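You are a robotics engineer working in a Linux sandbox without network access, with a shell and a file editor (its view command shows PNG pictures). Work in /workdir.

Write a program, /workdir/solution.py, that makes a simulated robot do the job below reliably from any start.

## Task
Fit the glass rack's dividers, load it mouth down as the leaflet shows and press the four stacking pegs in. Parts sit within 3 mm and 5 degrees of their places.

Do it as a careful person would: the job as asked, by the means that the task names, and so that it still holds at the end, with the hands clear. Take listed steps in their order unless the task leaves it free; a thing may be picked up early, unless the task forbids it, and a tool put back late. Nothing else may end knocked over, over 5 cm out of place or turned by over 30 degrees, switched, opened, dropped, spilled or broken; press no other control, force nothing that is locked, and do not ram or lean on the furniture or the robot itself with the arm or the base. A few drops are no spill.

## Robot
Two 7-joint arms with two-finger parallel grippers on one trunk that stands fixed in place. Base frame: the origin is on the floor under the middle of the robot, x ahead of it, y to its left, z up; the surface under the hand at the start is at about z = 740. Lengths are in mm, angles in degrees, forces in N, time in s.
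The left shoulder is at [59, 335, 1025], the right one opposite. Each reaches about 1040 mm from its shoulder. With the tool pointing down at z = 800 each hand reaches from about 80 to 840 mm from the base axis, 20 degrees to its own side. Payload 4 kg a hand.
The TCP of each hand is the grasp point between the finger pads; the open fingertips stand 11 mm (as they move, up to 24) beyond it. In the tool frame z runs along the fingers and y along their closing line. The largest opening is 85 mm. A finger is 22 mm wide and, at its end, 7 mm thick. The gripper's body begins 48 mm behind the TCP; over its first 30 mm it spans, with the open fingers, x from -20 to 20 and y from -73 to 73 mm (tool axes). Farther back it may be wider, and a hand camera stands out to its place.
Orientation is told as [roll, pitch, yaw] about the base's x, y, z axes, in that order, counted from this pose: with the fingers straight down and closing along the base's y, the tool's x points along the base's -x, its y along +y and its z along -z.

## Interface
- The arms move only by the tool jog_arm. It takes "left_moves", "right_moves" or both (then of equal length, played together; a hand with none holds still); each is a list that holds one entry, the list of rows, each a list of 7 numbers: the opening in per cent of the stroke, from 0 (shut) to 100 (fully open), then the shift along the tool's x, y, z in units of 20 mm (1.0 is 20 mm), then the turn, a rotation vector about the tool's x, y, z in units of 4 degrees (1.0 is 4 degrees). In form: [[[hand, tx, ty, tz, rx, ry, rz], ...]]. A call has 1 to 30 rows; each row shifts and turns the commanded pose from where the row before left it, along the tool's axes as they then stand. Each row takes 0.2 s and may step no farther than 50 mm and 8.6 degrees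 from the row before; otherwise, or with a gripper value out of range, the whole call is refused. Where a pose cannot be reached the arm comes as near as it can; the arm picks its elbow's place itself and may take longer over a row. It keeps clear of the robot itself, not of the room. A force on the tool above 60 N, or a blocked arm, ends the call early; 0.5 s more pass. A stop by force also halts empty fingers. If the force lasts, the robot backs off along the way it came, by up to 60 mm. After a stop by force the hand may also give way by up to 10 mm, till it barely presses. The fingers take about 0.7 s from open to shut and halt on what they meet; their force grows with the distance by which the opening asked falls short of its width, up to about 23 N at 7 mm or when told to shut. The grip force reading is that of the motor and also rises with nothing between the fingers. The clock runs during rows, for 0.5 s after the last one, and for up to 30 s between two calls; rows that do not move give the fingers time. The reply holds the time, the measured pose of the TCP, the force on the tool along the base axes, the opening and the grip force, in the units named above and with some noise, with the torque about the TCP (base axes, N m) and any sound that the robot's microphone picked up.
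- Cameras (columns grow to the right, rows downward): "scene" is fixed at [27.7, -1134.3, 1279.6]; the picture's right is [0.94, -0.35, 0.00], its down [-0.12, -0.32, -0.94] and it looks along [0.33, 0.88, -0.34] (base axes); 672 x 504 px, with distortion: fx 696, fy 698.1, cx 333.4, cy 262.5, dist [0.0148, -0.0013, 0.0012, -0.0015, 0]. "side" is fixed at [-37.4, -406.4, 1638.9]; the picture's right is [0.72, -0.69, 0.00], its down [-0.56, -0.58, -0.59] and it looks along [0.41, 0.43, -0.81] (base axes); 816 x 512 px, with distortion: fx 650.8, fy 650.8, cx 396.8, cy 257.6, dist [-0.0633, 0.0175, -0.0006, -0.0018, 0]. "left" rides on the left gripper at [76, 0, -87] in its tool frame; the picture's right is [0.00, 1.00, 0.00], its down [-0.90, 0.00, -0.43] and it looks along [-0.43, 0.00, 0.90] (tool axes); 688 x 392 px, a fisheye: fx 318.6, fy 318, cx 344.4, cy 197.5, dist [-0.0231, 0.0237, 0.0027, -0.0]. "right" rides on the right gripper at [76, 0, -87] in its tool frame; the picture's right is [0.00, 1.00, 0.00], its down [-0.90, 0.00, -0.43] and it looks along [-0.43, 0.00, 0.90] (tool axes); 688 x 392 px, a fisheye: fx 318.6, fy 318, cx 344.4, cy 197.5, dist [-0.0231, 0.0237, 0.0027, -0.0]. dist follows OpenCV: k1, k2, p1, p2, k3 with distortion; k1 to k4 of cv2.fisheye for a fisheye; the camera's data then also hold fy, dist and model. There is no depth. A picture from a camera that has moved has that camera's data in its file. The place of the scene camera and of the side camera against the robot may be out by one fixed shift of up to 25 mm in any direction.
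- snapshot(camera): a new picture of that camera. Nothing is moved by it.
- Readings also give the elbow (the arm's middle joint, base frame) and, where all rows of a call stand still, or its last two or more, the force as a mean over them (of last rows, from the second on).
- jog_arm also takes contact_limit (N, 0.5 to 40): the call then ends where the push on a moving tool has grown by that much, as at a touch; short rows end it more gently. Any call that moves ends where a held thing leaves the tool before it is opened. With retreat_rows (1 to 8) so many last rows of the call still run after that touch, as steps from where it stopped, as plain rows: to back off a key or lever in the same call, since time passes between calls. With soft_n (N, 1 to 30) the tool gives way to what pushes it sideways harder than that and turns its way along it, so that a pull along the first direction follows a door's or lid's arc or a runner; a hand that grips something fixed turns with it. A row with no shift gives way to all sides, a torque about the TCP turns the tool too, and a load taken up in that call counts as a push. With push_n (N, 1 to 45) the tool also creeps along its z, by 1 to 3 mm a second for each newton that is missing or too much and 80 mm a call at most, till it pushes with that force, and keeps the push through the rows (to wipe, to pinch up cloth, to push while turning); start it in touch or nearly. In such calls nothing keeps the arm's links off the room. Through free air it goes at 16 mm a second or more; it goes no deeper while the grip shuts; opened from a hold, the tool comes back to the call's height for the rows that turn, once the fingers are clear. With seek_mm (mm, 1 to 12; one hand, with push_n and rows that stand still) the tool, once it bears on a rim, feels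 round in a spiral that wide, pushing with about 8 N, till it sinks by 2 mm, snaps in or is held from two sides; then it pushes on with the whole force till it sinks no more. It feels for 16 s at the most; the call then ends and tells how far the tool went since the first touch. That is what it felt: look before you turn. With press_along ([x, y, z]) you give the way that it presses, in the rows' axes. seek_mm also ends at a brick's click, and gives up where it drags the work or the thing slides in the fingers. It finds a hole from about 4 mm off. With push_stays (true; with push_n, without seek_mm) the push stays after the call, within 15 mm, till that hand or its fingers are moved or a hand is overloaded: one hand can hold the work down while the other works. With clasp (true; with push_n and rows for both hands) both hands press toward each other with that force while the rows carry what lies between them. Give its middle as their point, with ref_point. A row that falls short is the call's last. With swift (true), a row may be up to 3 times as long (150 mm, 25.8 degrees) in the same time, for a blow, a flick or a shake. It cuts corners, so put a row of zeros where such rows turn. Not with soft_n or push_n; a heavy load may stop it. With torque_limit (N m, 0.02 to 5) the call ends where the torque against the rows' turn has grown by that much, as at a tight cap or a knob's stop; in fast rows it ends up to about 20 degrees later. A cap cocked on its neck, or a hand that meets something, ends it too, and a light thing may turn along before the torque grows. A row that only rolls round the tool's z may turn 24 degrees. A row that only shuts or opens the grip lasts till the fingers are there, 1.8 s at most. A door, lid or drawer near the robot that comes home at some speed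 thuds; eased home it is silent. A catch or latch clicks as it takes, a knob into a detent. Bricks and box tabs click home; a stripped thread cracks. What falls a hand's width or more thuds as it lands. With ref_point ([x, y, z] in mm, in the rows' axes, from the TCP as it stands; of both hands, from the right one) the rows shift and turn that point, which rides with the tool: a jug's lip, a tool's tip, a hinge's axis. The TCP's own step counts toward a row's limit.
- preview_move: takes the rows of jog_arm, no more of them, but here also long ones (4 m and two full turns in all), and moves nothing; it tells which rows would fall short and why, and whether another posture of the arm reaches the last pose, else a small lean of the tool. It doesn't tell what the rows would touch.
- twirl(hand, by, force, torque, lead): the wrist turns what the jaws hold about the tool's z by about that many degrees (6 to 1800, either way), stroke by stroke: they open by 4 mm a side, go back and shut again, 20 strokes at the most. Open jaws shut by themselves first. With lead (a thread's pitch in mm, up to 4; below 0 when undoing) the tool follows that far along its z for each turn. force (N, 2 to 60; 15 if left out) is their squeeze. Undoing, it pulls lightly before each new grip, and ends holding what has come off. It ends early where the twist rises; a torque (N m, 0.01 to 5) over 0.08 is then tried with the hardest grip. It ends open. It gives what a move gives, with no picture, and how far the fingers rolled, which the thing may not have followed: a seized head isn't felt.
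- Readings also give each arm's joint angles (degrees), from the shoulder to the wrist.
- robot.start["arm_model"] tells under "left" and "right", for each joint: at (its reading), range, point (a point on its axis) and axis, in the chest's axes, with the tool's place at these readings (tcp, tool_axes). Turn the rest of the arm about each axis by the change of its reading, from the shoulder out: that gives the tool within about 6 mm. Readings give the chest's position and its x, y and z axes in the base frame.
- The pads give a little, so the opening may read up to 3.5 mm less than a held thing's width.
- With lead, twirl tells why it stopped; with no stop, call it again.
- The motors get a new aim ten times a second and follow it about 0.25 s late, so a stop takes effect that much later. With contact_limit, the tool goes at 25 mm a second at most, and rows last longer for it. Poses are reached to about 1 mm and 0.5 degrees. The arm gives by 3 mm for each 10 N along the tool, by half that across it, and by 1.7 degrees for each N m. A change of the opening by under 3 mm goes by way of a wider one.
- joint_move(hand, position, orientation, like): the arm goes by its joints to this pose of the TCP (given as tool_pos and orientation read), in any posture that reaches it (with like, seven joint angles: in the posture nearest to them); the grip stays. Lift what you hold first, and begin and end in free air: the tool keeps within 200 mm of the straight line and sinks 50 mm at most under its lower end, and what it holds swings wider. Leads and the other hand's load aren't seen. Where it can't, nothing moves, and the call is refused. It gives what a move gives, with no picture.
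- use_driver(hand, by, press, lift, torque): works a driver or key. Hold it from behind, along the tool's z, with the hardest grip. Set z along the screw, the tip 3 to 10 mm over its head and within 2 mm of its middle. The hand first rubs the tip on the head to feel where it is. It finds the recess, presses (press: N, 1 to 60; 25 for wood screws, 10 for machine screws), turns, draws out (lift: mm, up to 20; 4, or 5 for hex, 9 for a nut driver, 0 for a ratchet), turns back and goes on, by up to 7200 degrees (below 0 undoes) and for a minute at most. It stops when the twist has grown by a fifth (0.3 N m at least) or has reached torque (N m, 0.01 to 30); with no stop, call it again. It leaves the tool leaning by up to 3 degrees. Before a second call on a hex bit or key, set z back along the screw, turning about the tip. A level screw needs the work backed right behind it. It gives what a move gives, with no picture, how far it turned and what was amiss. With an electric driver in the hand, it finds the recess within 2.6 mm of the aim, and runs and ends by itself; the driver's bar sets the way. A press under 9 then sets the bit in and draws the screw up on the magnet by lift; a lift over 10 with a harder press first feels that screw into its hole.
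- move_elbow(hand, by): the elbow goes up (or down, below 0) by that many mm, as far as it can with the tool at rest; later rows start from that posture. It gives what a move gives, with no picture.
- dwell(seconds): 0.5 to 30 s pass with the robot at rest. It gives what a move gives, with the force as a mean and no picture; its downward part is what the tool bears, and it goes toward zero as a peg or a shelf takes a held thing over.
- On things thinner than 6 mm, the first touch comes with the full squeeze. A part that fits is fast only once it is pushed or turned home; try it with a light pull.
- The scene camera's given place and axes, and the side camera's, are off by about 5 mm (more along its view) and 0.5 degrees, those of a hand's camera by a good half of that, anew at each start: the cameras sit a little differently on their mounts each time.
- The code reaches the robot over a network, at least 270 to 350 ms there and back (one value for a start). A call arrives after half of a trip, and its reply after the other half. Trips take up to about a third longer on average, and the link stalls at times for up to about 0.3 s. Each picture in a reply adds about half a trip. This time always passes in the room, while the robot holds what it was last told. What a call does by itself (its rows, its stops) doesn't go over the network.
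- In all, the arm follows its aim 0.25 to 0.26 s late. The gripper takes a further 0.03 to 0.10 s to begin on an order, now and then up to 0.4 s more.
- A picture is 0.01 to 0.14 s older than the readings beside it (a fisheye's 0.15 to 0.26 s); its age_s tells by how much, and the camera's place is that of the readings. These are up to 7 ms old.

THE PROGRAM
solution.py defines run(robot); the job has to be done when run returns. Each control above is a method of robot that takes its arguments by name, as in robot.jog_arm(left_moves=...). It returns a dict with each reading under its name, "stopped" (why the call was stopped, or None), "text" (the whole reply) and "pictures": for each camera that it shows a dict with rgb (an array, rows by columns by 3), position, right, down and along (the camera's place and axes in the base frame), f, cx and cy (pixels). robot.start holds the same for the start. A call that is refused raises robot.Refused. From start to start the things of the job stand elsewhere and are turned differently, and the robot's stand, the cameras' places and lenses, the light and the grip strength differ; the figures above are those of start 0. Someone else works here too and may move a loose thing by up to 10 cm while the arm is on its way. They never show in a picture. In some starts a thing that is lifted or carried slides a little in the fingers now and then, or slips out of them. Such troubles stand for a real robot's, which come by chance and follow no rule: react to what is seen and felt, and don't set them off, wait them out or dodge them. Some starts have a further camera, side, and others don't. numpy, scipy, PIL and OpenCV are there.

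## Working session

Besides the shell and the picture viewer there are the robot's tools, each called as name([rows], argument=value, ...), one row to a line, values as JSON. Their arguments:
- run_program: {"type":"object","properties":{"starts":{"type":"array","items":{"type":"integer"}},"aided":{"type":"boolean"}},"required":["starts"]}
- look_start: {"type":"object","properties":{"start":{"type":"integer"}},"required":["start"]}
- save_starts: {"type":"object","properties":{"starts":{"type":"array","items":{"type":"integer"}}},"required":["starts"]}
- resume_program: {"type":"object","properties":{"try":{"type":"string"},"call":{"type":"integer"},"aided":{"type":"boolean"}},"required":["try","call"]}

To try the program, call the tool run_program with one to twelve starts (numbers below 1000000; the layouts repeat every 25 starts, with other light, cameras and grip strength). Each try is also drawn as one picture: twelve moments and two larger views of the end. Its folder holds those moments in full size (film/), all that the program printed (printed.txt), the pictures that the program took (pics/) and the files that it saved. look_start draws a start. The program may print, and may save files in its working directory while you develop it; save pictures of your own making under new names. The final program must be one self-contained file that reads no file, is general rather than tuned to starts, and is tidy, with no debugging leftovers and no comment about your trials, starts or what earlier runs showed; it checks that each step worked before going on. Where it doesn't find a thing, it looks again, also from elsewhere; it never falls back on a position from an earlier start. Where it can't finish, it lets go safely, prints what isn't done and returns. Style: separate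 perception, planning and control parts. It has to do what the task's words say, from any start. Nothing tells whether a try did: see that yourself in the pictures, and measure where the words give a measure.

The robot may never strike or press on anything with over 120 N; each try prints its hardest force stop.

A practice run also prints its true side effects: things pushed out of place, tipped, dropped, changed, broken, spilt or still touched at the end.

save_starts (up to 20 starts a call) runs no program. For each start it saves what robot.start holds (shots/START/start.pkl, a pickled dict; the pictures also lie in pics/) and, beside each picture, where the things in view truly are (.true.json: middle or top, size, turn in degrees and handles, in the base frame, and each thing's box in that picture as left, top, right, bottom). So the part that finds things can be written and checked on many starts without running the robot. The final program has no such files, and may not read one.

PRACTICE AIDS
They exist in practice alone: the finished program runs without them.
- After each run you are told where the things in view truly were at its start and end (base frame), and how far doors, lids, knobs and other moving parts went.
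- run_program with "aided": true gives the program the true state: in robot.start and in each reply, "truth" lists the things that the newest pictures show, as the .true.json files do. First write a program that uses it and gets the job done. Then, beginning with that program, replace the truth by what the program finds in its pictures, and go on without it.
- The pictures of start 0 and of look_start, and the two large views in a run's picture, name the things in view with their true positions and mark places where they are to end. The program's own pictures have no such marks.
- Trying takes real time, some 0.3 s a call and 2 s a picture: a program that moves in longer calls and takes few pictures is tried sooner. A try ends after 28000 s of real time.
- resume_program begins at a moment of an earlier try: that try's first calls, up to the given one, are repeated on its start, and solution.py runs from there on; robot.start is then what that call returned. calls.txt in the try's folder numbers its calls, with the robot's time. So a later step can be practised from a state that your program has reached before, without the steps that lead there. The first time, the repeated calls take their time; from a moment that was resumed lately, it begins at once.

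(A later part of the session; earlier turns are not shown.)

```bash
cd /workdir; ls; ls src dev; cat dev/build.sh; diff -r src /tmp/src_026 && echo same
```

```text
dev
pics
runs
shots
solution.py
src
start0
dev:
build.sh
cal007.pkl
cam.py
debug.py
drift.py
drops.py
e1.py
e2.py
e3.py
e4.py
e5.py
e6.py
e7.py
ev.sh
hem.py
lay.py
lean.py
lib0.py
load.py
mont.py
plot.py
resume.py
rk.py
sub.py
unused.py

src:
00_head.py
10_camera.py
20_rack.py
30_parts.py
35_leaflet.py
40_scene.py
50_plan.py
60_arm.py
70_job.py
#!/bin/bash
# build.sh            -> clean solution ; build.sh debug [extra.py] -> with logging
cd /workdir
if [ "$1" = debug ]; then cat src/*.py dev/debug.py $2 > solution.py; else cat src/*.py > solution.py; fi
python3 -c "import ast;ast.parse(open('/workdir/solution.py').read())"
same
```

```bash
cd /workdir; dev/build.sh; python3 dev/unused.py; wc solution.py; grep -nE "debug|truth|open\(|pickle|imwrite|start [0-9]|trial|run 0" solution.py | head -20; grep -n "print(" solution.py; awk 'length>120' solution.py | wc -l
```

```text
undefined set()
  2608  15734 128217 solution.py
629:        trials = best + np.array(list(itertools.product(*ranges)))
631:        moved = points + trials[:, None, :3] + trials[:, None, 3:] * swing
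633:        best = trials[np.where(darker, -across, 0.5 * np.abs(across)).sum(axis=1).argmax()]
677:        trials = [guess @ level_pose(x, y, 0, yaw) for guess in guesses
679:        points = np.array([trial.apply(outline) for trial in trials])
680:        away = np.array([out @ trial.R.T for trial in trials])
681:        scores = np.zeros(len(trials))
687:        guesses = [trials[scores.argmax()]]
2603:        print(f"Stopped: {setback}.")
2608:            print(f"Not done: {missing} of {count} of the kind '{NAMES[kind]}' not seen in place.")
0
```

```bash
cd /workdir; sed -n 1,420p solution.py
```

```text
"""Fit a glass rack's dividers, load its glasses mouth down and press its stacking pegs in.

Lengths are in mm and angles in degrees, in the robot's base frame unless a name says otherwise.
The file has four parts: what is known of the parts and the hand, perception, planning, control.
"""
import itertools
from contextlib import suppress
from dataclasses import dataclass
from functools import cached_property, lru_cache

import cv2
import numpy as np
from scipy.optimize import least_squares
from scipy.spatial.distance import cdist
from scipy.spatial.transform import Rotation

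# ======================================================================================
# The parts, the hand and small geometric helpers
# ======================================================================================

TABLE = 740.0
TRAY = 4.0
TRAY_RIM = 13.0
TRAY_HALF = (165.0, 135.0)
TRAY_SLOTS = (-40.0, 15.0, 70.0, 125.0)
CLIP_TOP = 25.0

# The rack's own frame: the origin is under its middle, x points away from the red tag, z up.
RACK_INNER = 97.7
RACK_OUTER = 104.2
RACK_FLOOR = 6.0
RACK_WALL = 60.1
RACK_TOP = 60.3
RACK_HALF = 118.2
POST = 108.0
POST_HOLE = 5.1
GUIDE = 33.0
CELL = 66.0
TAG_HALF = 40.0

DIVIDER_HALF = 96.5
DIVIDER_THICK = 3.2
DIVIDER_HEIGHT = 54.0
DIVIDER_CHAMFER = 2.8
DIVIDER_HOLES = np.arange(-4, 5) * 21.3
DIVIDER_HOLE_ROW = {"blue": 15.5, "yellow": 38.5}

# Outlines of the round parts as (height over the lower end, radius); glasses stand mouth down.
OUTLINE = {
    "clear": ((0.0, 26.1), (84.0, 21.0), (88.0, 19.0)),
    "green": ((0.0, 26.6), (78.2, 20.5), (82.3, 18.7)),
    "brass": ((0.0, 24.0), (72.5, 21.8), (76.0, 20.6)),
    "peg": ((0.0, 3.6), (1.5, 4.8), (14.0, 4.8), (14.0, 9.5), (50.5, 9.5), (55.0, 6.3)),
}
PIN = 14.0

# The leaflet's page: x to the reader's right from its middle, y up its slope from the table.
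PAGE_HALF = 210.0
PAGE_FOOT, PAGE_TOP = 8.0, 307.0
PAGE_SLOPE = 60.0
PAGE_PLAN = (100.2, 51.0)
PAGE_CELL = 19.3

GLASSES = ("clear", "green", "brass")
DIVIDERS = ("blue", "yellow")
COUNT = {"blue": 2, "yellow": 2, "clear": 3, "green": 3, "brass": 3, "peg": 4}
NAMES = {"blue": "blue divider", "yellow": "yellow divider", "clear": "tasting glass",
         "green": "green beaker", "brass": "brass measure", "peg": "stacking peg"}
HUES = {"peg": (10, 28), "brass": (36, 60), "yellow": (36, 60), "green": (125, 155), "blue": (210, 232), "clear": None}

EX, EY, EZ = np.eye(3)
TOOL_DOWN = np.diag([-1.0, 1.0, -1.0])
CAMERA_ON_TOOL = np.array([76.0, 0.0, -87.0])
STROKE = 85.0


def unit(v):
    v = np.asarray(v, float)
    return v / np.maximum(np.linalg.norm(v, axis=-1, keepdims=True), 1e-12)


def turn(axis, degrees):
    return Rotation.from_rotvec(unit(axis) * degrees, degrees=True).as_matrix()


def from_rotvec(degrees):
    return Rotation.from_rotvec(degrees, degrees=True).as_matrix()


def to_rotvec(matrix):
    return Rotation.from_matrix(matrix).as_rotvec(degrees=True)


def wrap(degrees, period=360.0):
    return (degrees + period / 2) % period - period / 2


def heading(v):
    return float(np.degrees(np.arctan2(v[1], v[0])))


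def angle_between(a, b):
    return float(np.degrees(np.arccos(np.clip(unit(a) @ unit(b), -1, 1))))


def tool_axes(yaw, lean=0.0):
    """The tool pointing down, turned by yaw; with lean its fingers tip away from its camera."""
    return turn(EZ, yaw) @ turn(EY, -lean) @ TOOL_DOWN


def axes_around(z):
    """Right-handed axes whose third one is z; where z leans, the second one is level."""
    z = unit(z)
    y = unit(np.cross(z, EZ if abs(z[2]) < 0.99 else EX))
    return np.column_stack([np.cross(y, z), y, z])


@dataclass
class Pose:
    p: np.ndarray
    R: np.ndarray

    def __matmul__(self, other):
        return Pose(self.p + self.R @ other.p, self.R @ other.R)

    def inverse(self):
        return Pose(-self.R.T @ self.p, self.R.T)

    def apply(self, points):
        return np.asarray(points, float) @ self.R.T + self.p

    def local(self, points):
        return (np.asarray(points, float) - self.p) @ self.R

    def shifted(self, by):
        return Pose(self.p + np.asarray(by, float), self.R)

    def near(self, other, mm, degrees):
        return np.linalg.norm(self.p - other.p) <= mm and np.linalg.norm(to_rotvec(self.R.T @ other.R)) <= degrees

    @property
    def yaw(self):
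        return heading(self.R[:, 0])


def level_pose(x, y, z, yaw):
    return Pose(np.array([x, y, z], float), turn(EZ, yaw))


@dataclass(eq=False)
class Part:
    """A divider, glass or peg. Its frame: the origin at its lower end, z up as it is to sit, x along a divider."""
    kind: str
    pose: Pose
    fit: float = 0.0

    @property
    def axis(self):
        return self.pose.R[:, 2]

    @property
    def lengthwise(self):
        return self.pose.R[:, 0] if self.kind in DIVIDERS else self.axis

    @property
    def height(self):
        return height_of(self.kind)

    @property
    def middle(self):
        return self.pose.apply([0, 0, self.height / 2])

    @property
    def tilt(self):
        return angle_between(self.axis, EZ)

    @property
    def block(self):
        return Block.spanning(self.pose, (-DIVIDER_HALF, DIVIDER_HALF), (-DIVIDER_THICK / 2, DIVIDER_THICK / 2),
                              (0, DIVIDER_HEIGHT))

    def upended(self):
        return Part(self.kind, self.pose @ Pose(self.height * EZ, turn(EX, 180)), self.fit)

    def surface(self):
        """Points spread over its skin."""
        if self.kind in DIVIDERS:
            return self.pose.apply(box_corners(np.linspace(-DIVIDER_HALF, DIVIDER_HALF, 25), (0,),
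                                               np.linspace(0, DIVIDER_HEIGHT, 4)))
        heights = np.linspace(0, self.height, 7)
        return self.pose.apply(np.vstack([circle(12) * radius_of(self.kind, h) + h * EZ for h in heights]))

    def distance(self, points):
        if self.kind in DIVIDERS:
            return self.block.distance(points)
        q = self.pose.local(points)
        beside = np.hypot(q[..., 0], q[..., 1]) - radius_of(self.kind, q[..., 2])
        beyond = np.abs(q[..., 2] - self.height / 2) - self.height / 2
        return np.hypot(np.maximum(beside, 0), np.maximum(beyond, 0)) + np.minimum(np.maximum(beside, beyond), 0)


@dataclass(eq=False)
class Block:
    pose: Pose
    half: np.ndarray

    @staticmethod
    def spanning(frame, *spans):
        return Block(Pose(frame.apply(np.mean(spans, axis=1)), frame.R), np.ptp(spans, axis=1) / 2)

    def distance(self, points):
        q = np.abs(self.pose.local(points)) - self.half
        return np.linalg.norm(np.maximum(q, 0), axis=-1) + np.minimum(q.max(axis=-1), 0)


@dataclass(eq=False)
class Leaflet:
    """The leaflet on its stand. Its frame: the origin under the middle of its foot, x away from the reader."""
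    pose: Pose

    @property
    def page(self):
        slope = turn(EY, -PAGE_SLOPE) @ EX
        return self.pose @ Pose(np.zeros(3), np.column_stack([-EY, slope, np.cross(-EY, slope)]))

    def distance(self, points):
        q, top = self.pose.local(points), PAGE_TOP * turn(EY, -PAGE_SLOPE) @ EX
        return np.maximum.reduce([self.page.local(points)[..., 2], np.abs(q[..., 1]) - PAGE_HALF, -q[..., 0],
                                  q[..., 0] - top[0] - 10, q[..., 2] - top[2]]) - 3


def rack_blocks(rack):
    post = (2 * POST - RACK_HALF, RACK_HALF)
    blocks = [Block.spanning(rack, (-RACK_INNER, RACK_INNER), (-RACK_INNER, RACK_INNER), (0, RACK_FLOOR))]
    for quarter in range(4):
        frame = rack @ level_pose(0, 0, 0, 90 * quarter)
        blocks += [Block.spanning(frame, (RACK_INNER, RACK_OUTER), (-POST, POST), (0, RACK_WALL)),
                   Block.spanning(frame, post, post, (0, RACK_TOP))]
    return blocks


def tray_blocks(tray, fitted):
    """A tray's rim; the dividers' tray is also fitted with clips for them and a row of sockets."""
    x, y = TRAY_HALF
    spans = [((side * x - 2 - 2 * side, side * x + 2 - 2 * side), (-y, y), (0, TRAY_RIM)) for side in (1, -1)]
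    spans += [((-x, x), (side * y - 2 - 2 * side, side * y + 2 - 2 * side), (0, TRAY_RIM)) for side in (1, -1)]
    if fitted:
        spans += [((x - 4.5, x + 4.5), (y - 7, y + 7), (0, CLIP_TOP - 1)) for x in TRAY_SLOTS for y in (-70, 70)]
        spans += [((-117.5, -102.5), (y - 7.5, y + 7.5), (0, 19)) for y in (-90, -30, 30, 90)]
    return [Block.spanning(tray, *span) for span in spans]


def clearance(obstacles, points, radii=0.0, enough=30.0):
    """The least gap between balls at these points and the obstacles, as far as it is under enough."""
    middle = (points.min(axis=0) + points.max(axis=0)) / 2
    extent = np.max(np.linalg.norm(points - middle, axis=1) + radii)
    for obstacle in obstacles:
        if obstacle.distance(middle) - extent < enough:
            enough = min(enough, float(np.min(obstacle.distance(points) - radii)))
    return enough


def height_of(kind):
    return DIVIDER_HEIGHT if kind in DIVIDERS else OUTLINE[kind][-1][0]


def radius_of(kind, height):
    return np.interp(height, *zip(*OUTLINE[kind]))


def grip_width(kind, in_hand):
    """How wide a part is between the fingers that hold it in this way."""
    if abs(in_hand.R[1, 2]) > 0.7:
        return height_of(kind) * abs(in_hand.R[1, 2])
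    return DIVIDER_THICK if kind in DIVIDERS else 19.0 if kind == "peg" else 45.0


def circle(count):
    angles = np.arange(count) * 2 * np.pi / count
    return np.column_stack([np.cos(angles), np.sin(angles), 0 * angles])


def box_corners(xs, ys, zs):
    return np.array(list(itertools.product(xs, ys, zs)), float)


def finger_joint(opening):
    """Where a finger's inner joint stands in the tool's y and z at this opening."""
    y = opening / 2 + 7.5
    return y, -77.5 + np.sqrt(57.5 ** 2 - (y - 13.2) ** 2)


def fingertip(opening):
    """How far the fingertips stand beyond the TCP at this opening."""
    return finger_joint(opening)[1] + 44.5


def finger_parts(opening):
    """The corners of the convex pieces of both fingers and the palm, in the tool's frame."""
    y, z = finger_joint(opening)
    gap = opening / 2
    swing = np.radians(38.4 - 45.8 * opening / STROKE)
    crank = 30.6 + 31.8 * np.cos(swing), -83.5 + 31.8 * np.sin(swing)

    def link(half, a, b, radius=6.0):
        return np.vstack([box_corners((-half, half), (c[0] - radius, c[0] + radius),
                                      (c[1] - radius, c[1] + radius)) for c in (a, b)])

    finger = [box_corners((-11, 11), (gap, gap + 7), (z + 7, z + 44.5)),
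              np.vstack([box_corners((-8, 8), (gap + 7, gap + 13), (z + 37,)),
                         box_corners((-8, 8), (gap + 7, gap + 17), (z + 5,))]),
              link(13.5, (y, z), (y + 18, z - 6.5)),
              link(19.5, (13.2, -77.5), (y, z)),
              link(8.0, crank, (y + 18, z - 6.5))]
    palm = box_corners((-20, 20), (-42, 42), (-95, -68))
    return finger + [part * [1, -1, 1] for part in finger] + [palm]


def body_balls():
    """The hand behind its fingers, with its camera and wrist, as balls (x, y, z, radius) in the tool's frame."""
    wrist = [(0, 0, z, 46) for z in np.arange(-125.0, -340, -25)]
    camera = [(x, y, -102, 21) for x in (45, 66, 86) for y in (-10, 10)]
    housing = [(45, y, -195, 32) for y in (-25, 0, 25)]
    return np.array(wrist + camera + housing, float)


@lru_cache(maxsize=None)
def hand_balls(opening):
    """The whole hand at this opening, as balls (x, y, z, radius) in the tool's frame."""
    shares = np.linspace(0, 1, 7)[:, None]
    points = np.vstack([a + shares * (b - a) for part in finger_parts(opening)
                        for a, b in itertools.combinations(part, 2)])
    points = points[np.argsort(-np.abs(points) @ (1, 1, 0), kind="stable")]
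    cell = np.where(points[:, 2:] > -20, 3.0, 9.0)
    points = points[np.unique(np.hstack([np.floor(points / cell), cell]), axis=0, return_index=True)[1]]
    return np.vstack([np.column_stack([points, np.zeros(len(points))]), body_balls()])

# ======================================================================================
# Perception
# ======================================================================================

# The share of a model's edges that has to lie on the picture's.
RACK_FIT = 0.6
SURE_RACK_FIT = 0.8
FAINT_FIT = 0.3
GOOD_FIT = 0.45
DOUBTFUL_FIT = 0.55
SURE_FIT = 0.65


class View:
    """One picture of a hand's fisheye camera, with the camera's place and what hides the scene."""

    def __init__(self, picture, hand_solids, mount):
        self.rgb = np.ascontiguousarray(picture["rgb"])
        u, _, vt = np.linalg.svd(np.array([picture[k] for k in ("right", "down", "along")], float).T)
        self.told = Pose(np.array(picture["position"], float), u @ vt)
        self.focal = np.array([picture["f"], picture.get("fy", picture["f"])], float)
        self.centre = np.array([picture["cx"], picture["cy"]], float)
        self.lens = np.array(picture["dist"], float)
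        self._tints = {}
        self.set_mount(mount)
        self.grey = self.rgb.astype(np.float32).mean(axis=2)
        self.clear = self._clear_of(hand_solids)
        self.cast = self._colour_cast()

    def set_mount(self, mount):
        """mount: the camera's true shift and turn on its hand, and the shift of all that its arm reads."""
        self.pose = (self.told @ Pose(np.array(mount[:3]), from_rotvec(mount[3:6]))).shifted(mount[6:])

    def _colour_cast(self):
        """The camera's colour cast as this picture shows it; most of what it shows is grey."""
        plain = self.rgb[(self.clear > 0) & (self.rgb.min(axis=2) > 30) & (self.rgb.max(axis=2) < 245)][::7]
        plain = np.vstack([plain[np.ptp(plain, axis=1) < 0.3 * plain.max(axis=1)], np.ones(3)])
        return np.median(plain / plain.mean(axis=1, keepdims=True), axis=0)

    @cached_property
    def colour(self):
        return (self.rgb / self.cast).astype(np.float32)

    def tint(self, kind):
        """Two images of a kind's colour: how surely each pixel has it, from 0 to 1, and how much of it."""
        if HUES[kind] not in self._tints:
            images = self._hue(*HUES[kind]) if HUES[kind] else self._veil()
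            self._tints[HUES[kind]] = [image.astype(np.float32) for image in images]
        return self._tints[HUES[kind]]

    def _hue(self, low, high):
        hue = cv2.cvtColor(self.colour / 255, cv2.COLOR_RGB2HSV)[..., 0]
        chroma = np.ptp(self.colour, axis=2) / (self.colour.max(axis=2) + 25)
        sure = np.clip(1 + np.minimum(hue - low, high - hue) / 6, 0, 1) * np.clip((chroma - 0.1) / 0.2, 0, 1)
        return sure, self.colour @ np.cos(np.radians((low + high) / 2 - np.array([0, 120, 240])))

    def _veil(self):
        """Clear glass makes grey things slightly green; before vivid or glaring ones that cannot be told."""
        soft = cv2.GaussianBlur(self.colour, (0, 0), 1.5)
        green = soft @ np.array([-0.55, 1, -0.45]) / (soft.mean(axis=2) + 10)
        untold = (np.ptp(soft, axis=2) > 0.2 * soft.max(axis=2)) | (self.rgb.max(axis=2) > 250)
        return np.where(untold, 0.35, np.clip((green - 0.006) / 0.008, 0, 1)), green

    @cached_property
    def grain(self):
        """The way that edges run at each pixel, as a doubled angle's cosine and sine, faint edges included."""
        smooth = cv2.GaussianBlur(self.colour, (0, 0), 1.0)
        gx, gy = (cv2.Sobel(smooth, cv2.CV_32F, *axis, scale=0.125) for axis in ((1, 0), (0, 1)))
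        xx, yy, xy = (gx * gx).mean(axis=2), (gy * gy).mean(axis=2), (gx * gy).mean(axis=2)
        return np.dstack([xx - yy, 2 * xy]) * (self.clear / (xx + yy + 1.5))[..., None]

    def _bend(self, theta):
        t2, k = theta * theta, self.lens
        return 1 + t2 * (k[0] + t2 * (k[1] + t2 * (k[2] + t2 * k[3])))

    def project(self, points):
        q = self.pose.local(points)
        r = np.maximum(np.hypot(q[..., 0], q[..., 1]), 1e-9)
        theta = np.arctan2(r, q[..., 2])
        return q[..., :2] * (theta * self._bend(theta) / r)[..., None] * self.focal + self.centre

    def rays(self, pixels):
        m = (np.asarray(pixels, float) - self.centre) / self.focal
```

run_program(starts=[18,19,20,21,22,23,24,43,44,45,46,47], aided=false)

```text
start 18: the program ran to its end; ended at 463 s after 230 calls; force stops 0; side effects: none; picture: runs/027_start18/film.png
truly, at the start (base frame, mm): 
truly, at the end (base frame, mm): 
Stopped: no blue divider was found where a hand can take it.
Not done: 1 of 2 of the kind 'blue divider' not seen in place.
Not done: 2 of 2 of the kind 'yellow divider' not seen in place.
Not done: 3 of 3 of the kind 'tasting glass' not seen in place.
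Not done: 3 of 3 of the kind 'green beaker' not seen in place.
Not done: 3 of 3 of the kind 'brass measure' not seen in place.
Not done: 4 of 4 of the kind 'stacking peg' not seen in place.

start 19: the program ran to its end; ended at 844 s after 515 calls; force stops 0; side effects: none; picture: runs/027_start19/film.png
truly, at the start (base frame, mm): 
truly, at the end (base frame, mm): glass rack middle [408.0, -67.0, 770.0], turned -89.0 degrees; blue divider middle [376.0, -67.0, 773.0], turned -89.0 degrees; yellow divider middle [408.0, -34.0, 773.0], turned -179.0 degrees; blue divider middle [442.0, -66.0, 773.0], turned -89.0 degrees; yellow divider middle [410.0, -100.0, 773.0], turned 1.0 degrees; brass measure middle [341.0, -3.0, 784.0], turned 61.0 degrees; brass measure middle [344.0, -136.0, 784.0], turned 92.0 degrees; brass measure middle [342.0, -68.0, 784.0], turned 61.0 degrees; green beaker middle [408.0, -68.0, 787.0], turned 92.0 degrees; green beaker middle [407.0, -2.0, 787.0], turned 92.0 degrees; green beaker middle [411.0, -134.0, 787.0], turned 92.0 degrees; tasting glass middle [473.0, -1.0, 790.0], turned 91.0 degrees; tasting glass middle [476.0, -66.0, 790.0], turned 76.0 degrees; tasting glass middle [477.0, -131.0, 790.0], turned 92.0 degrees; stacking peg middle [519.0, -172.0, 815.0], turned -49.0 degrees; stacking peg middle [302.0, -177.0, 815.0], turned 164.0 degrees

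start 20: the program ran to its end; ended at 823 s after 506 calls; force stops 0; side effects: none; picture: runs/027_start20/film.png
truly, at the start (base frame, mm): glass rack middle [407.0, -5.0, 770.0], turned 167.0 degrees; blue divider middle [579.0, 289.0, 771.0], turned -89.0 degrees; yellow divider middle [524.0, 288.0, 771.0], turned -89.0 degrees; blue divider middle [468.0, 287.0, 771.0], turned -89.0 degrees; yellow divider middle [413.0, 287.0, 771.0], turned -89.0 degrees; brass measure middle [559.0, -219.0, 782.0], turned 91.0 degrees; brass measure middle [461.0, -386.0, 782.0], turned 91.0 degrees; brass measure middle [360.0, -304.0, 782.0], turned 91.0 degrees; green beaker middle [560.0, -302.0, 785.0], turned 91.0 degrees; green beaker middle [459.0, -220.0, 785.0], turned 91.0 degrees; green beaker middle [361.0, -387.0, 785.0], turned 91.0 degrees; tasting glass middle [359.0, -221.0, 788.0], turned 91.0 degrees; tasting glass middle [460.0, -303.0, 788.0], turned 91.0 degrees; tasting glass middle [561.0, -385.0, 788.0], turned 91.0 degrees; stacking peg middle [497.0, 252.0, 771.0], turned -2.0 degrees; stacking peg middle [513.0, 170.0, 771.0], turned 89.0 degrees
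truly, at the end (base frame, mm): glass rack middle [406.0, -4.0, 770.0], turned 168.0 degrees; blue divider middle [413.0, 29.0, 773.0], turned -12.0 degrees; yellow divider middle [374.0, 4.0, 773.0], turned -102.0 degrees; blue divider middle [399.0, -36.0, 773.0], turned -12.0 degrees; yellow divider middle [438.0, -10.0, 773.0], turned -102.0 degrees; brass measure middle [356.0, 75.0, 784.0], turned 93.0 degrees; brass measure middle [485.0, 46.0, 784.0], turned 49.0 degrees; brass measure middle [420.0, 61.0, 784.0], turned 93.0 degrees; green beaker middle [342.0, 11.0, 787.0], turned 93.0 degrees; green beaker middle [406.0, -3.0, 787.0], turned 93.0 degrees; green beaker middle [470.0, -18.0, 787.0], turned 93.0 degrees; tasting glass middle [456.0, -83.0, 790.0], turned 93.0 degrees; tasting glass middle [391.0, -69.0, 790.0], turned 93.0 degrees; tasting glass middle [327.0, -54.0, 790.0], turned 93.0 degrees; stacking peg middle [535.0, 78.0, 815.0], turned 0.0 degrees; stacking peg middle [277.0, -86.0, 815.0], turned 92.0 degrees

start 21: the program ran to its end; ended at 828 s after 525 calls; force stops 0; side effects: none; picture: runs/027_start21/film.png
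truly, at the start (base frame, mm): 
truly, at the end (base frame, mm): glass rack middle [456.0, 43.0, 770.0], turned -92.0 degrees; blue divider middle [423.0, 44.0, 773.0], turned -92.0 degrees; yellow divider middle [458.0, 75.0, 773.0], turned -2.0 degrees; blue divider middle [489.0, 41.0, 773.0], turned -92.0 degrees; yellow divider middle [455.0, 10.0, 773.0], turned 178.0 degrees; brass measure middle [393.0, 111.0, 784.0], turned 86.0 degrees; brass measure middle [389.0, -21.0, 784.0], turned 86.0 degrees; brass measure middle [391.0, 45.0, 784.0], turned 86.0 degrees; green beaker middle [456.0, 42.0, 787.0], turned 87.0 degrees; green beaker middle [460.0, 108.0, 787.0], turned 86.0 degrees; green beaker middle [454.0, -25.0, 787.0], turned 86.0 degrees; tasting glass middle [524.0, 106.0, 790.0], turned 41.0 degrees; tasting glass middle [522.0, 40.0, 790.0], turned 86.0 degrees; tasting glass middle [519.0, -27.0, 790.0], turned 88.0 degrees; stacking peg middle [568.0, 146.0, 815.0], turned 155.0 degrees; stacking peg middle [559.0, -69.0, 815.0], turned 77.0 degrees

start 22: the program ran to its end; ended at 837 s after 499 calls; force stops 0; side effects: none; picture: runs/027_start22/film.png
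truly, at the start (base frame, mm): glass rack middle [419.0, -2.0, 770.0], turned 82.0 degrees; blue divider middle [578.0, 297.0, 771.0], turned -90.0 degrees; yellow divider middle [523.0, 297.0, 771.0], turned -90.0 degrees; blue divider middle [468.0, 297.0, 771.0], turned -90.0 degrees; yellow divider middle [413.0, 296.0, 771.0], turned -90.0 degrees; brass measure middle [557.0, -210.0, 782.0], turned 90.0 degrees; brass measure middle [458.0, -376.0, 782.0], turned 90.0 degrees; brass measure middle [357.0, -294.0, 782.0], turned 90.0 degrees; green beaker middle [557.0, -293.0, 785.0], turned 90.0 degrees; green beaker middle [457.0, -210.0, 785.0], turned 90.0 degrees; green beaker middle [358.0, -377.0, 785.0], turned 90.0 degrees; tasting glass middle [357.0, -211.0, 788.0], turned 90.0 degrees; tasting glass middle [457.0, -293.0, 788.0], turned 90.0 degrees; tasting glass middle [558.0, -376.0, 788.0], turned 90.0 degrees; stacking peg middle [297.0, 225.0, 771.0], turned -39.0 degrees; stacking peg middle [651.0, 254.0, 767.0], turned -14.0 degrees
truly, at the end (base frame, mm): glass rack middle [418.0, -4.0, 770.0], turned 82.0 degrees; blue divider middle [386.0, 1.0, 773.0], turned -98.0 degrees; yellow divider middle [424.0, 29.0, 773.0], turned -8.0 degrees; blue divider middle [451.0, -9.0, 773.0], turned -98.0 degrees; yellow divider middle [414.0, -36.0, 773.0], turned -8.0 degrees; brass measure middle [493.0, 52.0, 784.0], turned 67.0 degrees; brass measure middle [475.0, -78.0, 784.0], turned 97.0 degrees; brass measure middle [484.0, -14.0, 784.0], turned 98.0 degrees; green beaker middle [418.0, -4.0, 787.0], turned 98.0 degrees; green beaker middle [427.0, 61.0, 787.0], turned 97.0 degrees; green beaker middle [409.0, -71.0, 787.0],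 turned 97.0 degrees; tasting glass middle [361.0, 71.0, 790.0], turned 97.0 degrees; tasting glass middle [352.0, 5.0, 790.0], turned 83.0 degrees; tasting glass middle [343.0, -61.0, 790.0], turned 67.0 degrees; stacking peg middle [510.0, -126.0, 815.0], turned -32.0 degrees; stacking peg middle [296.0, -95.0, 815.0], turned -22.0 degrees

start 23: the program ran to its end; ended at 879 s after 537 calls; force stops 0; side effects: none; picture: runs/027_start23/film.png
truly, at the start (base frame, mm): 
truly, at the end (base frame, mm): glass rack middle [576.0, -115.0, 770.0], turned -89.0 degrees; blue divider middle [609.0, -114.0, 773.0], turned -89.0 degrees; yellow divider middle [576.0, -81.0, 773.0], turned -179.0 degrees; blue divider middle [543.0, -115.0, 773.0], turned -89.0 degrees; yellow divider middle [577.0, -148.0, 773.0], turned -179.0 degrees; brass measure middle [509.0, -50.0, 784.0], turned 91.0 degrees; brass measure middle [511.0, -183.0, 784.0], turned 91.0 degrees; brass measure middle [510.0, -116.0, 784.0], turned 91.0 degrees; green beaker middle [576.0, -115.0, 787.0], turned 91.0 degrees; green beaker middle [574.0, -49.0, 787.0], turned 91.0 degrees; green beaker middle [577.0, -182.0, 787.0], turned 91.0 degrees; tasting glass middle [641.0, -48.0, 790.0], turned 46.0 degrees; tasting glass middle [642.0, -113.0, 790.0], turned 91.0 degrees; tasting glass middle [643.0, -179.0, 790.0], turned 91.0 degrees; stacking peg middle [683.0, -5.0, 815.0], turned 26.0 degrees; stacking peg middle [470.0, -224.0, 815.0], turned 28.0 degrees

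start 24: the program ran to its end; ended at 905 s after 550 calls; force stops 0; side effects: none; picture: runs/027_start24/film.png
truly, at the start (base frame, mm): glass rack middle [539.0, -109.0, 770.0], turned 90.0 degrees; blue divider middle [689.0, 202.0, 771.0], turned -91.0 degrees; yellow divider middle [634.0, 203.0, 771.0], turned -91.0 degrees; blue divider middle [579.0, 204.0, 771.0], turned -91.0 degrees; yellow divider middle [524.0, 204.0, 771.0], turned -91.0 degrees; brass measure middle [658.0, -304.0, 782.0], turned 89.0 degrees; brass measure middle [556.0, -469.0, 782.0], turned 89.0 degrees; brass measure middle [457.0, -385.0, 782.0], turned 89.0 degrees; green beaker middle [657.0, -387.0, 785.0], turned 89.0 degrees; green beaker middle [558.0, -303.0, 785.0], turned 89.0 degrees; green beaker middle [456.0, -468.0, 785.0], turned 89.0 degrees; tasting glass middle [458.0, -302.0, 788.0], turned 89.0 degrees; tasting glass middle [557.0, -386.0, 788.0], turned 89.0 degrees; tasting glass middle [656.0, -470.0, 788.0], turned 89.0 degrees; stacking peg middle [406.0, 80.0, 771.0], turned -96.0 degrees; stacking peg middle [391.0, -79.0, 767.0], turned 113.0 degrees
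truly, at the end (base frame, mm): glass rack middle [539.0, -111.0, 770.0], turned 90.0 degrees; blue divider middle [573.0, -111.0, 773.0], turned -90.0 degrees; yellow divider middle [540.0, -78.0, 773.0], turned -180.0 degrees; blue divider middle [507.0, -111.0, 773.0], turned -90.0 degrees; yellow divider middle [540.0, -143.0, 773.0], turned 180.0 degrees; brass measure middle [605.0, -45.0, 784.0], turned 106.0 degrees; brass measure middle [605.0, -176.0, 784.0], turned 90.0 degrees; brass measure middle [606.0, -111.0, 784.0], turned 89.0 degrees; green beaker middle [540.0, -111.0, 787.0], turned 90.0 degrees; green beaker middle [539.0, -45.0, 787.0], turned 93.0 degrees; green beaker middle [539.0, -176.0, 787.0], turned 120.0 degrees; tasting glass middle [474.0, -46.0, 790.0], turned 44.0 degrees; tasting glass middle [473.0, -110.0, 790.0], turned 89.0 degrees; tasting glass middle [473.0, -176.0, 790.0], turned 90.0 degrees; stacking peg middle [648.0, -3.0, 815.0], turned -96.0 degrees; stacking peg middle [432.0, -219.0, 815.0], turned 113.0 degrees

start 43: the program ran to its end; ended at 474 s after 229 calls; force stops 0; side effects: none; picture: runs/027_start43/film.png
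truly, at the start (base frame, mm): 
truly, at the end (base frame, mm): 
Stopped: no blue divider was found where a hand can take it.
Not done: 1 of 2 of the kind 'blue divider' not seen in place.
Not done: 2 of 2 of the kind 'yellow divider' not seen in place.
Not done: 3 of 3 of the kind 'tasting glass' not seen in place.
Not done: 3 of 3 of the kind 'green beaker' not seen in place.
Not done: 3 of 3 of the kind 'brass measure' not seen in place.
Not done: 4 of 4 of the kind 'stacking peg' not seen in place.

start 44: the program ran to its end; ended at 904 s after 531 calls; force stops 0; side effects: none; picture: runs/027_start44/film.png
truly, at the start (base frame, mm): 
truly, at the end (base frame, mm): glass rack middle [405.0, -63.0, 770.0], turned -90.0 degrees; blue divider middle [372.0, -63.0, 773.0], turned -90.0 degrees; yellow divider middle [406.0, -30.0, 773.0], turned 0.0 degrees; blue divider middle [438.0, -64.0, 773.0], turned -90.0 degrees; yellow divider middle [404.0, -96.0, 773.0], turned 0.0 degrees; brass measure middle [338.0, -64.0, 784.0], turned 90.0 degrees; brass measure middle [338.0, -128.0, 784.0], turned 105.0 degrees; brass measure middle [339.0, 3.0, 784.0], turned 121.0 degrees; green beaker middle [406.0, 2.0, 787.0], turned 90.0 degrees; green beaker middle [404.0, -64.0, 787.0], turned 90.0 degrees; green beaker middle [405.0, -130.0, 787.0], turned 90.0 degrees; tasting glass middle [472.0, 3.0, 790.0], turned 45.0 degrees; tasting glass middle [471.0, -63.0, 790.0], turned 90.0 degrees; tasting glass middle [471.0, -131.0, 790.0], turned 90.0 degrees; stacking peg middle [513.0, -172.0, 815.0], turned -49.0 degrees; stacking peg middle [296.0, -171.0, 815.0], turned 177.0 degrees

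start 45: the program ran to its end; ended at 921 s after 550 calls; force stops 0; side effects: none; picture: runs/027_start45/film.png
truly, at the start (base frame, mm): glass rack middle [407.0, -5.0, 770.0], turned 167.0 degrees; blue divider middle [579.0, 289.0, 771.0], turned -89.0 degrees; yellow divider middle [524.0, 288.0, 771.0], turned -89.0 degrees; blue divider middle [468.0, 287.0, 771.0], turned -89.0 degrees; yellow divider middle [413.0, 287.0, 771.0], turned -89.0 degrees; brass measure middle [559.0, -219.0, 782.0], turned 91.0 degrees; brass measure middle [461.0, -386.0, 782.0], turned 91.0 degrees; brass measure middle [360.0, -304.0, 782.0], turned 91.0 degrees; green beaker middle [560.0, -302.0, 785.0], turned 91.0 degrees; green beaker middle [459.0, -220.0, 785.0], turned 91.0 degrees; green beaker middle [361.0, -387.0, 785.0], turned 91.0 degrees; tasting glass middle [359.0, -221.0, 788.0], turned 91.0 degrees; tasting glass middle [460.0, -303.0, 788.0], turned 91.0 degrees; tasting glass middle [561.0, -385.0, 788.0], turned 91.0 degrees; stacking peg middle [497.0, 252.0, 771.0], turned -2.0 degrees; stacking peg middle [513.0, 170.0, 771.0], turned 89.0 degrees
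truly, at the end (base frame, mm): glass rack middle [404.0, -8.0, 770.0], turned 167.0 degrees; blue divider middle [412.0, 24.0, 773.0], turned -13.0 degrees; yellow divider middle [437.0, -15.0, 773.0], turned -103.0 degrees; blue divider middle [397.0, -40.0, 773.0], turned -13.0 degrees; yellow divider middle [373.0, -1.0, 773.0], turned -103.0 degrees; brass measure middle [355.0, 71.0, 784.0], turned 78.0 degrees; brass measure middle [419.0, 55.0, 784.0], turned 93.0 degrees; brass measure middle [483.0, 40.0, 784.0], turned 93.0 degrees; green beaker middle [469.0, -23.0, 787.0], turned 93.0 degrees; green beaker middle [341.0, 6.0, 787.0], turned 3.0 degrees; green beaker middle [405.0, -8.0, 787.0], turned 108.0 degrees; tasting glass middle [453.0, -87.0, 790.0], turned 92.0 degrees; tasting glass middle [390.0, -72.0, 790.0], turned 122.0 degrees; tasting glass middle [325.0, -58.0, 790.0], turned 93.0 degrees; stacking peg middle [533.0, 73.0, 815.0], turned 0.0 degrees; stacking peg middle [275.0, -90.0, 815.0], turned 91.0 degrees

start 46: the program ran to its end; ended at 919 s after 553 calls; force stops 0; side effects: none; picture: runs/027_start46/film.png
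truly, at the start (base frame, mm): 
truly, at the end (base frame, mm): glass rack middle [452.0, 43.0, 770.0], turned -92.0 degrees; blue divider middle [420.0, 44.0, 773.0], turned -92.0 degrees; yellow divider middle [454.0, 76.0, 773.0], turned -2.0 degrees; blue divider middle [486.0, 42.0, 773.0], turned -92.0 degrees; yellow divider middle [452.0, 11.0, 773.0], turned 178.0 degrees; brass measure middle [389.0, 110.0, 784.0], turned 87.0 degrees; brass measure middle [384.0, -21.0, 784.0], turned 86.0 degrees; brass measure middle [386.0, 46.0, 784.0], turned 86.0 degrees; green beaker middle [453.0, 44.0, 787.0], turned 87.0 degrees; green beaker middle [455.0, 108.0, 787.0], turned 86.0 degrees; green beaker middle [451.0, -23.0, 787.0], turned 87.0 degrees; tasting glass middle [519.0, 108.0, 790.0], turned 86.0 degrees; tasting glass middle [518.0, 41.0, 790.0], turned 26.0 degrees; tasting glass middle [516.0, -24.0, 790.0], turned 87.0 degrees; stacking peg middle [564.0, 148.0, 814.0], turned 155.0 degrees; stacking peg middle [557.0, -69.0, 815.0], turned 52.0 degrees

start 47: the program ran to its end; ended at 880 s after 532 calls; force stops 0; side effects: none; picture: runs/027_start47/film.png
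truly, at the start (base frame, mm): glass rack middle [419.0, -2.0, 770.0], turned 82.0 degrees; blue divider middle [578.0, 298.0, 771.0], turned -90.0 degrees; yellow divider middle [523.0, 297.0, 771.0], turned -90.0 degrees; blue divider middle [468.0, 297.0, 771.0], turned -90.0 degrees; yellow divider middle [413.0, 296.0, 771.0], turned -90.0 degrees; brass measure middle [557.0, -209.0, 782.0], turned 90.0 degrees; brass measure middle [458.0, -376.0, 782.0], turned 90.0 degrees; brass measure middle [357.0, -294.0, 782.0], turned 90.0 degrees; green beaker middle [558.0, -292.0, 785.0], turned 90.0 degrees; green beaker middle [457.0, -210.0, 785.0], turned 90.0 degrees; green beaker middle [358.0, -377.0, 785.0], turned 90.0 degrees; tasting glass middle [357.0, -211.0, 788.0], turned 90.0 degrees; tasting glass middle [457.0, -293.0, 788.0], turned 90.0 degrees; tasting glass middle [558.0, -375.0, 788.0], turned 90.0 degrees; stacking peg middle [297.0, 225.0, 771.0], turned -39.0 degrees; stacking peg middle [651.0, 254.0, 767.0], turned -14.0 degrees
truly, at the end (base frame, mm): glass rack middle [419.0, -9.0, 770.0], turned 83.0 degrees; blue divider middle [452.0, -12.0, 773.0], turned -97.0 degrees; yellow divider middle [424.0, 24.0, 773.0], turned -7.0 degrees; blue divider middle [387.0, -5.0, 773.0], turned -97.0 degrees; yellow divider middle [415.0, -41.0, 773.0], turned -7.0 degrees; brass measure middle [493.0, 48.0, 784.0], turned 68.0 degrees; brass measure middle [478.0, -82.0, 784.0], turned 84.0 degrees; brass measure middle [485.0, -17.0, 784.0], turned 84.0 degrees; green beaker middle [419.0, -8.0, 787.0], turned 83.0 degrees; green beaker middle [427.0, 57.0, 787.0], turned 84.0 degrees; green beaker middle [411.0, -74.0, 787.0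], turned 42.0 degrees; tasting glass middle [361.0, 65.0, 790.0], turned 87.0 degrees; tasting glass middle [353.0, 0.0, 790.0], turned 99.0 degrees; tasting glass middle [345.0, -66.0, 790.0], turned 99.0 degrees; stacking peg middle [513.0, -129.0, 814.0], turned -47.0 degrees; stacking peg middle [299.0, -103.0, 815.0], turned -20.0 degrees
```

View /workdir/runs/027_start18/film.png

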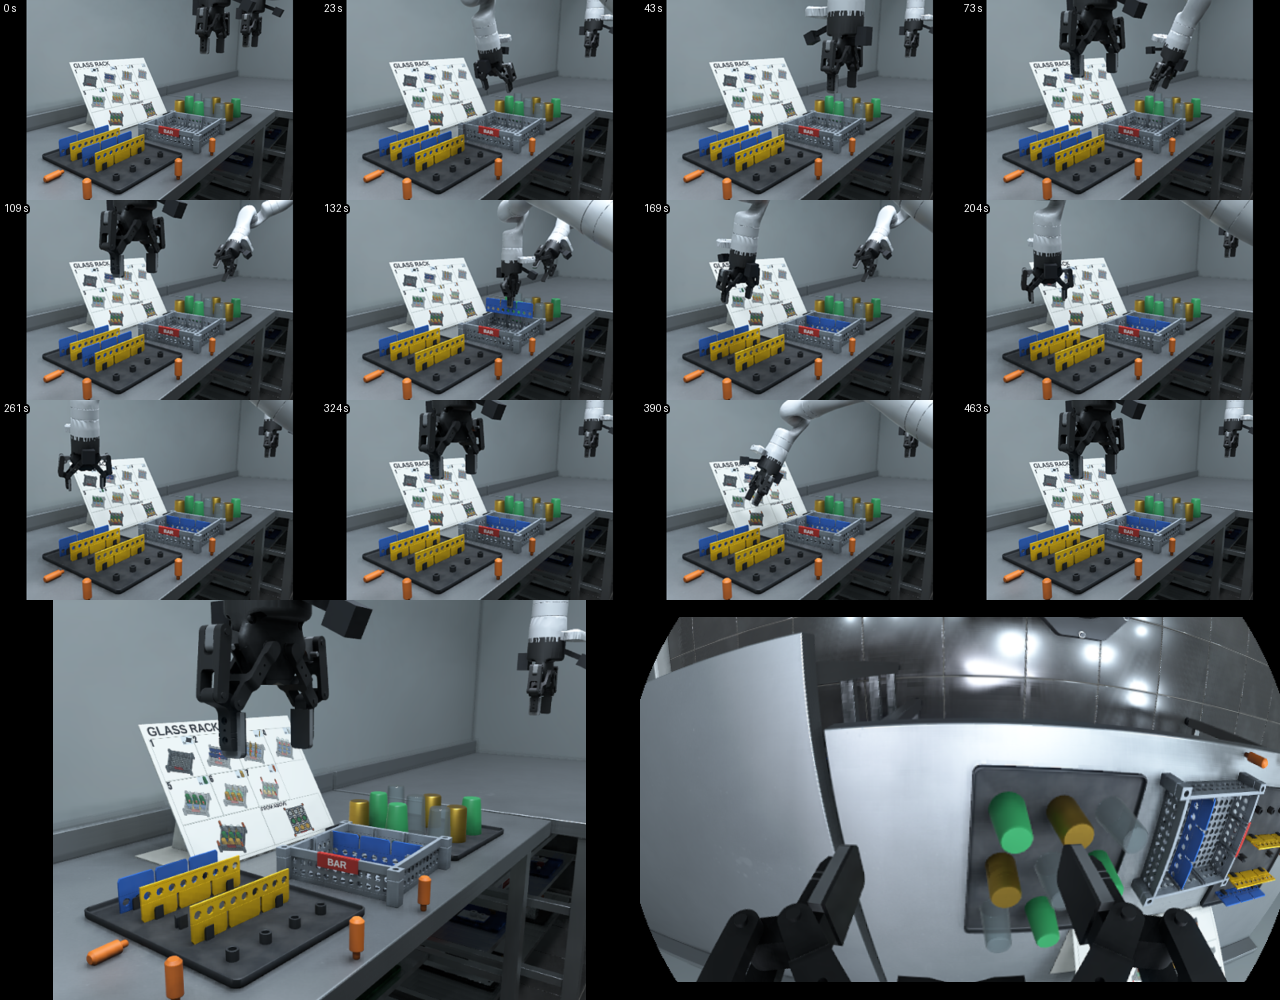

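```bash
cd /workdir; ls runs/027_start18 runs/027_start18/film; ls runs/027_start18/pics | wc -l; cut -c1-170 runs/027_start18/calls.txt | head -120
```

```text
runs/027_start18:
calls.txt
film
film.png
pics
printed.txt
solution.py

runs/027_start18/film:
00_0s.png
01_23s.png
02_43s.png
03_73s.png
04_109s.png
05_132s.png
06_169s.png
07_204s.png
08_261s.png
09_324s.png
10_390s.png
11_463s.png
120
1 0.3 s preview_move
2 3.7 s jog_arm
3 4.0 s snapshot
4 5.9 s jog_arm
5 6.2 s snapshot
6 8.4 s preview_move
7 11.3 s jog_arm
8 11.7 s snapshot
9 12.3 s preview_move
10 14.3 s jog_arm
11 14.7 s snapshot
12 15.2 s preview_move
13 17.5 s jog_arm
14 17.8 s snapshot
15 18.4 s preview_move
16 23.2 s jog_arm
17 23.6 s snapshot
18 24.2 s preview_move
19 29.1 s jog_arm
20 29.4 s snapshot
21 30.0 s preview_move
22 32.0 s jog_arm
23 32.4 s snapshot
24 36.1 s preview_move
25 38.9 s jog_arm
26 39.2 s snapshot
27 39.8 s preview_move
28 43.1 s jog_arm
29 43.5 s snapshot
30 44.1 s preview_move
31 51.1 s jog_arm
32 51.5 s preview_move
33 55.2 s jog_arm
34 55.5 s snapshot
35 56.1 s preview_move
36 58.1 s jog_arm
37 58.4 s snapshot
38 59.0 s preview_move
39 61.4 s jog_arm
40 61.8 s snapshot
41 62.4 s preview_move
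42 67.2 s jog_arm
43 67.5 s snapshot
44 68.2 s preview_move
45 73.0 s jog_arm
46 73.4 s snapshot
47 74.0 s preview_move
48 76.1 s jog_arm
49 76.5 s snapshot
50 80.6 s preview_move
51 83.5 s jog_arm
52 83.8 s snapshot
53 84.4 s preview_move
54 87.7 s jog_arm
55 88.0 s snapshot
56 102.2 s preview_move
57 109.1 s jog_arm
58 110.2 s jog_arm
59 110.9 s preview_move
60 111.3 s preview_move
61 115.3 s jog_arm
62 115.6 s snapshot
63 117.5 s jog_arm
64 117.8 s snapshot
65 119.3 s jog_arm
66 122.2 s jog_arm
67 123.4 s jog_arm
68 125.5 s jog_arm
69 126.1 s preview_move
70 126.6 s preview_move
71 132.1 s jog_arm
72 132.4 s snapshot
73 132.9 s snapshot
74 134.4 s jog_arm
75 135.7 s jog_arm
76 139.8 s jog_arm
77 142.0 s jog_arm
78 143.6 s jog_arm
79 144.9 s jog_arm
80 146.3 s jog_arm
81 149.0 s jog_arm
82 149.3 s snapshot
83 149.9 s snapshot
84 150.7 s preview_move
85 154.2 s jog_arm
86 154.5 s snapshot
87 155.1 s preview_move
88 158.0 s jog_arm
89 158.3 s snapshot
90 158.9 s preview_move
91 162.9 s jog_arm
92 163.2 s snapshot
93 163.8 s preview_move
94 169.3 s jog_arm
95 169.6 s snapshot
96 172.8 s preview_move
97 179.6 s jog_arm
98 180.7 s joint_move
99 181.1 s preview_move
100 184.3 s jog_arm
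101 185.4 s joint_move
102 185.8 s preview_move
103 189.4 s jog_arm
104 189.8 s snapshot
105 190.4 s preview_move
106 193.2 s jog_arm
107 193.5 s snapshot
108 194.1 s preview_move
109 198.1 s jog_arm
110 198.4 s snapshot
111 199.0 s preview_move
112 203.9 s jog_arm
113 204.2 s snapshot
114 207.7 s preview_move
115 213.5 s jog_arm
116 214.6 s joint_move
117 215.7 s joint_move
118 216.1 s preview_move
119 219.5 s jog_arm
120 219.8 s snapshot
```

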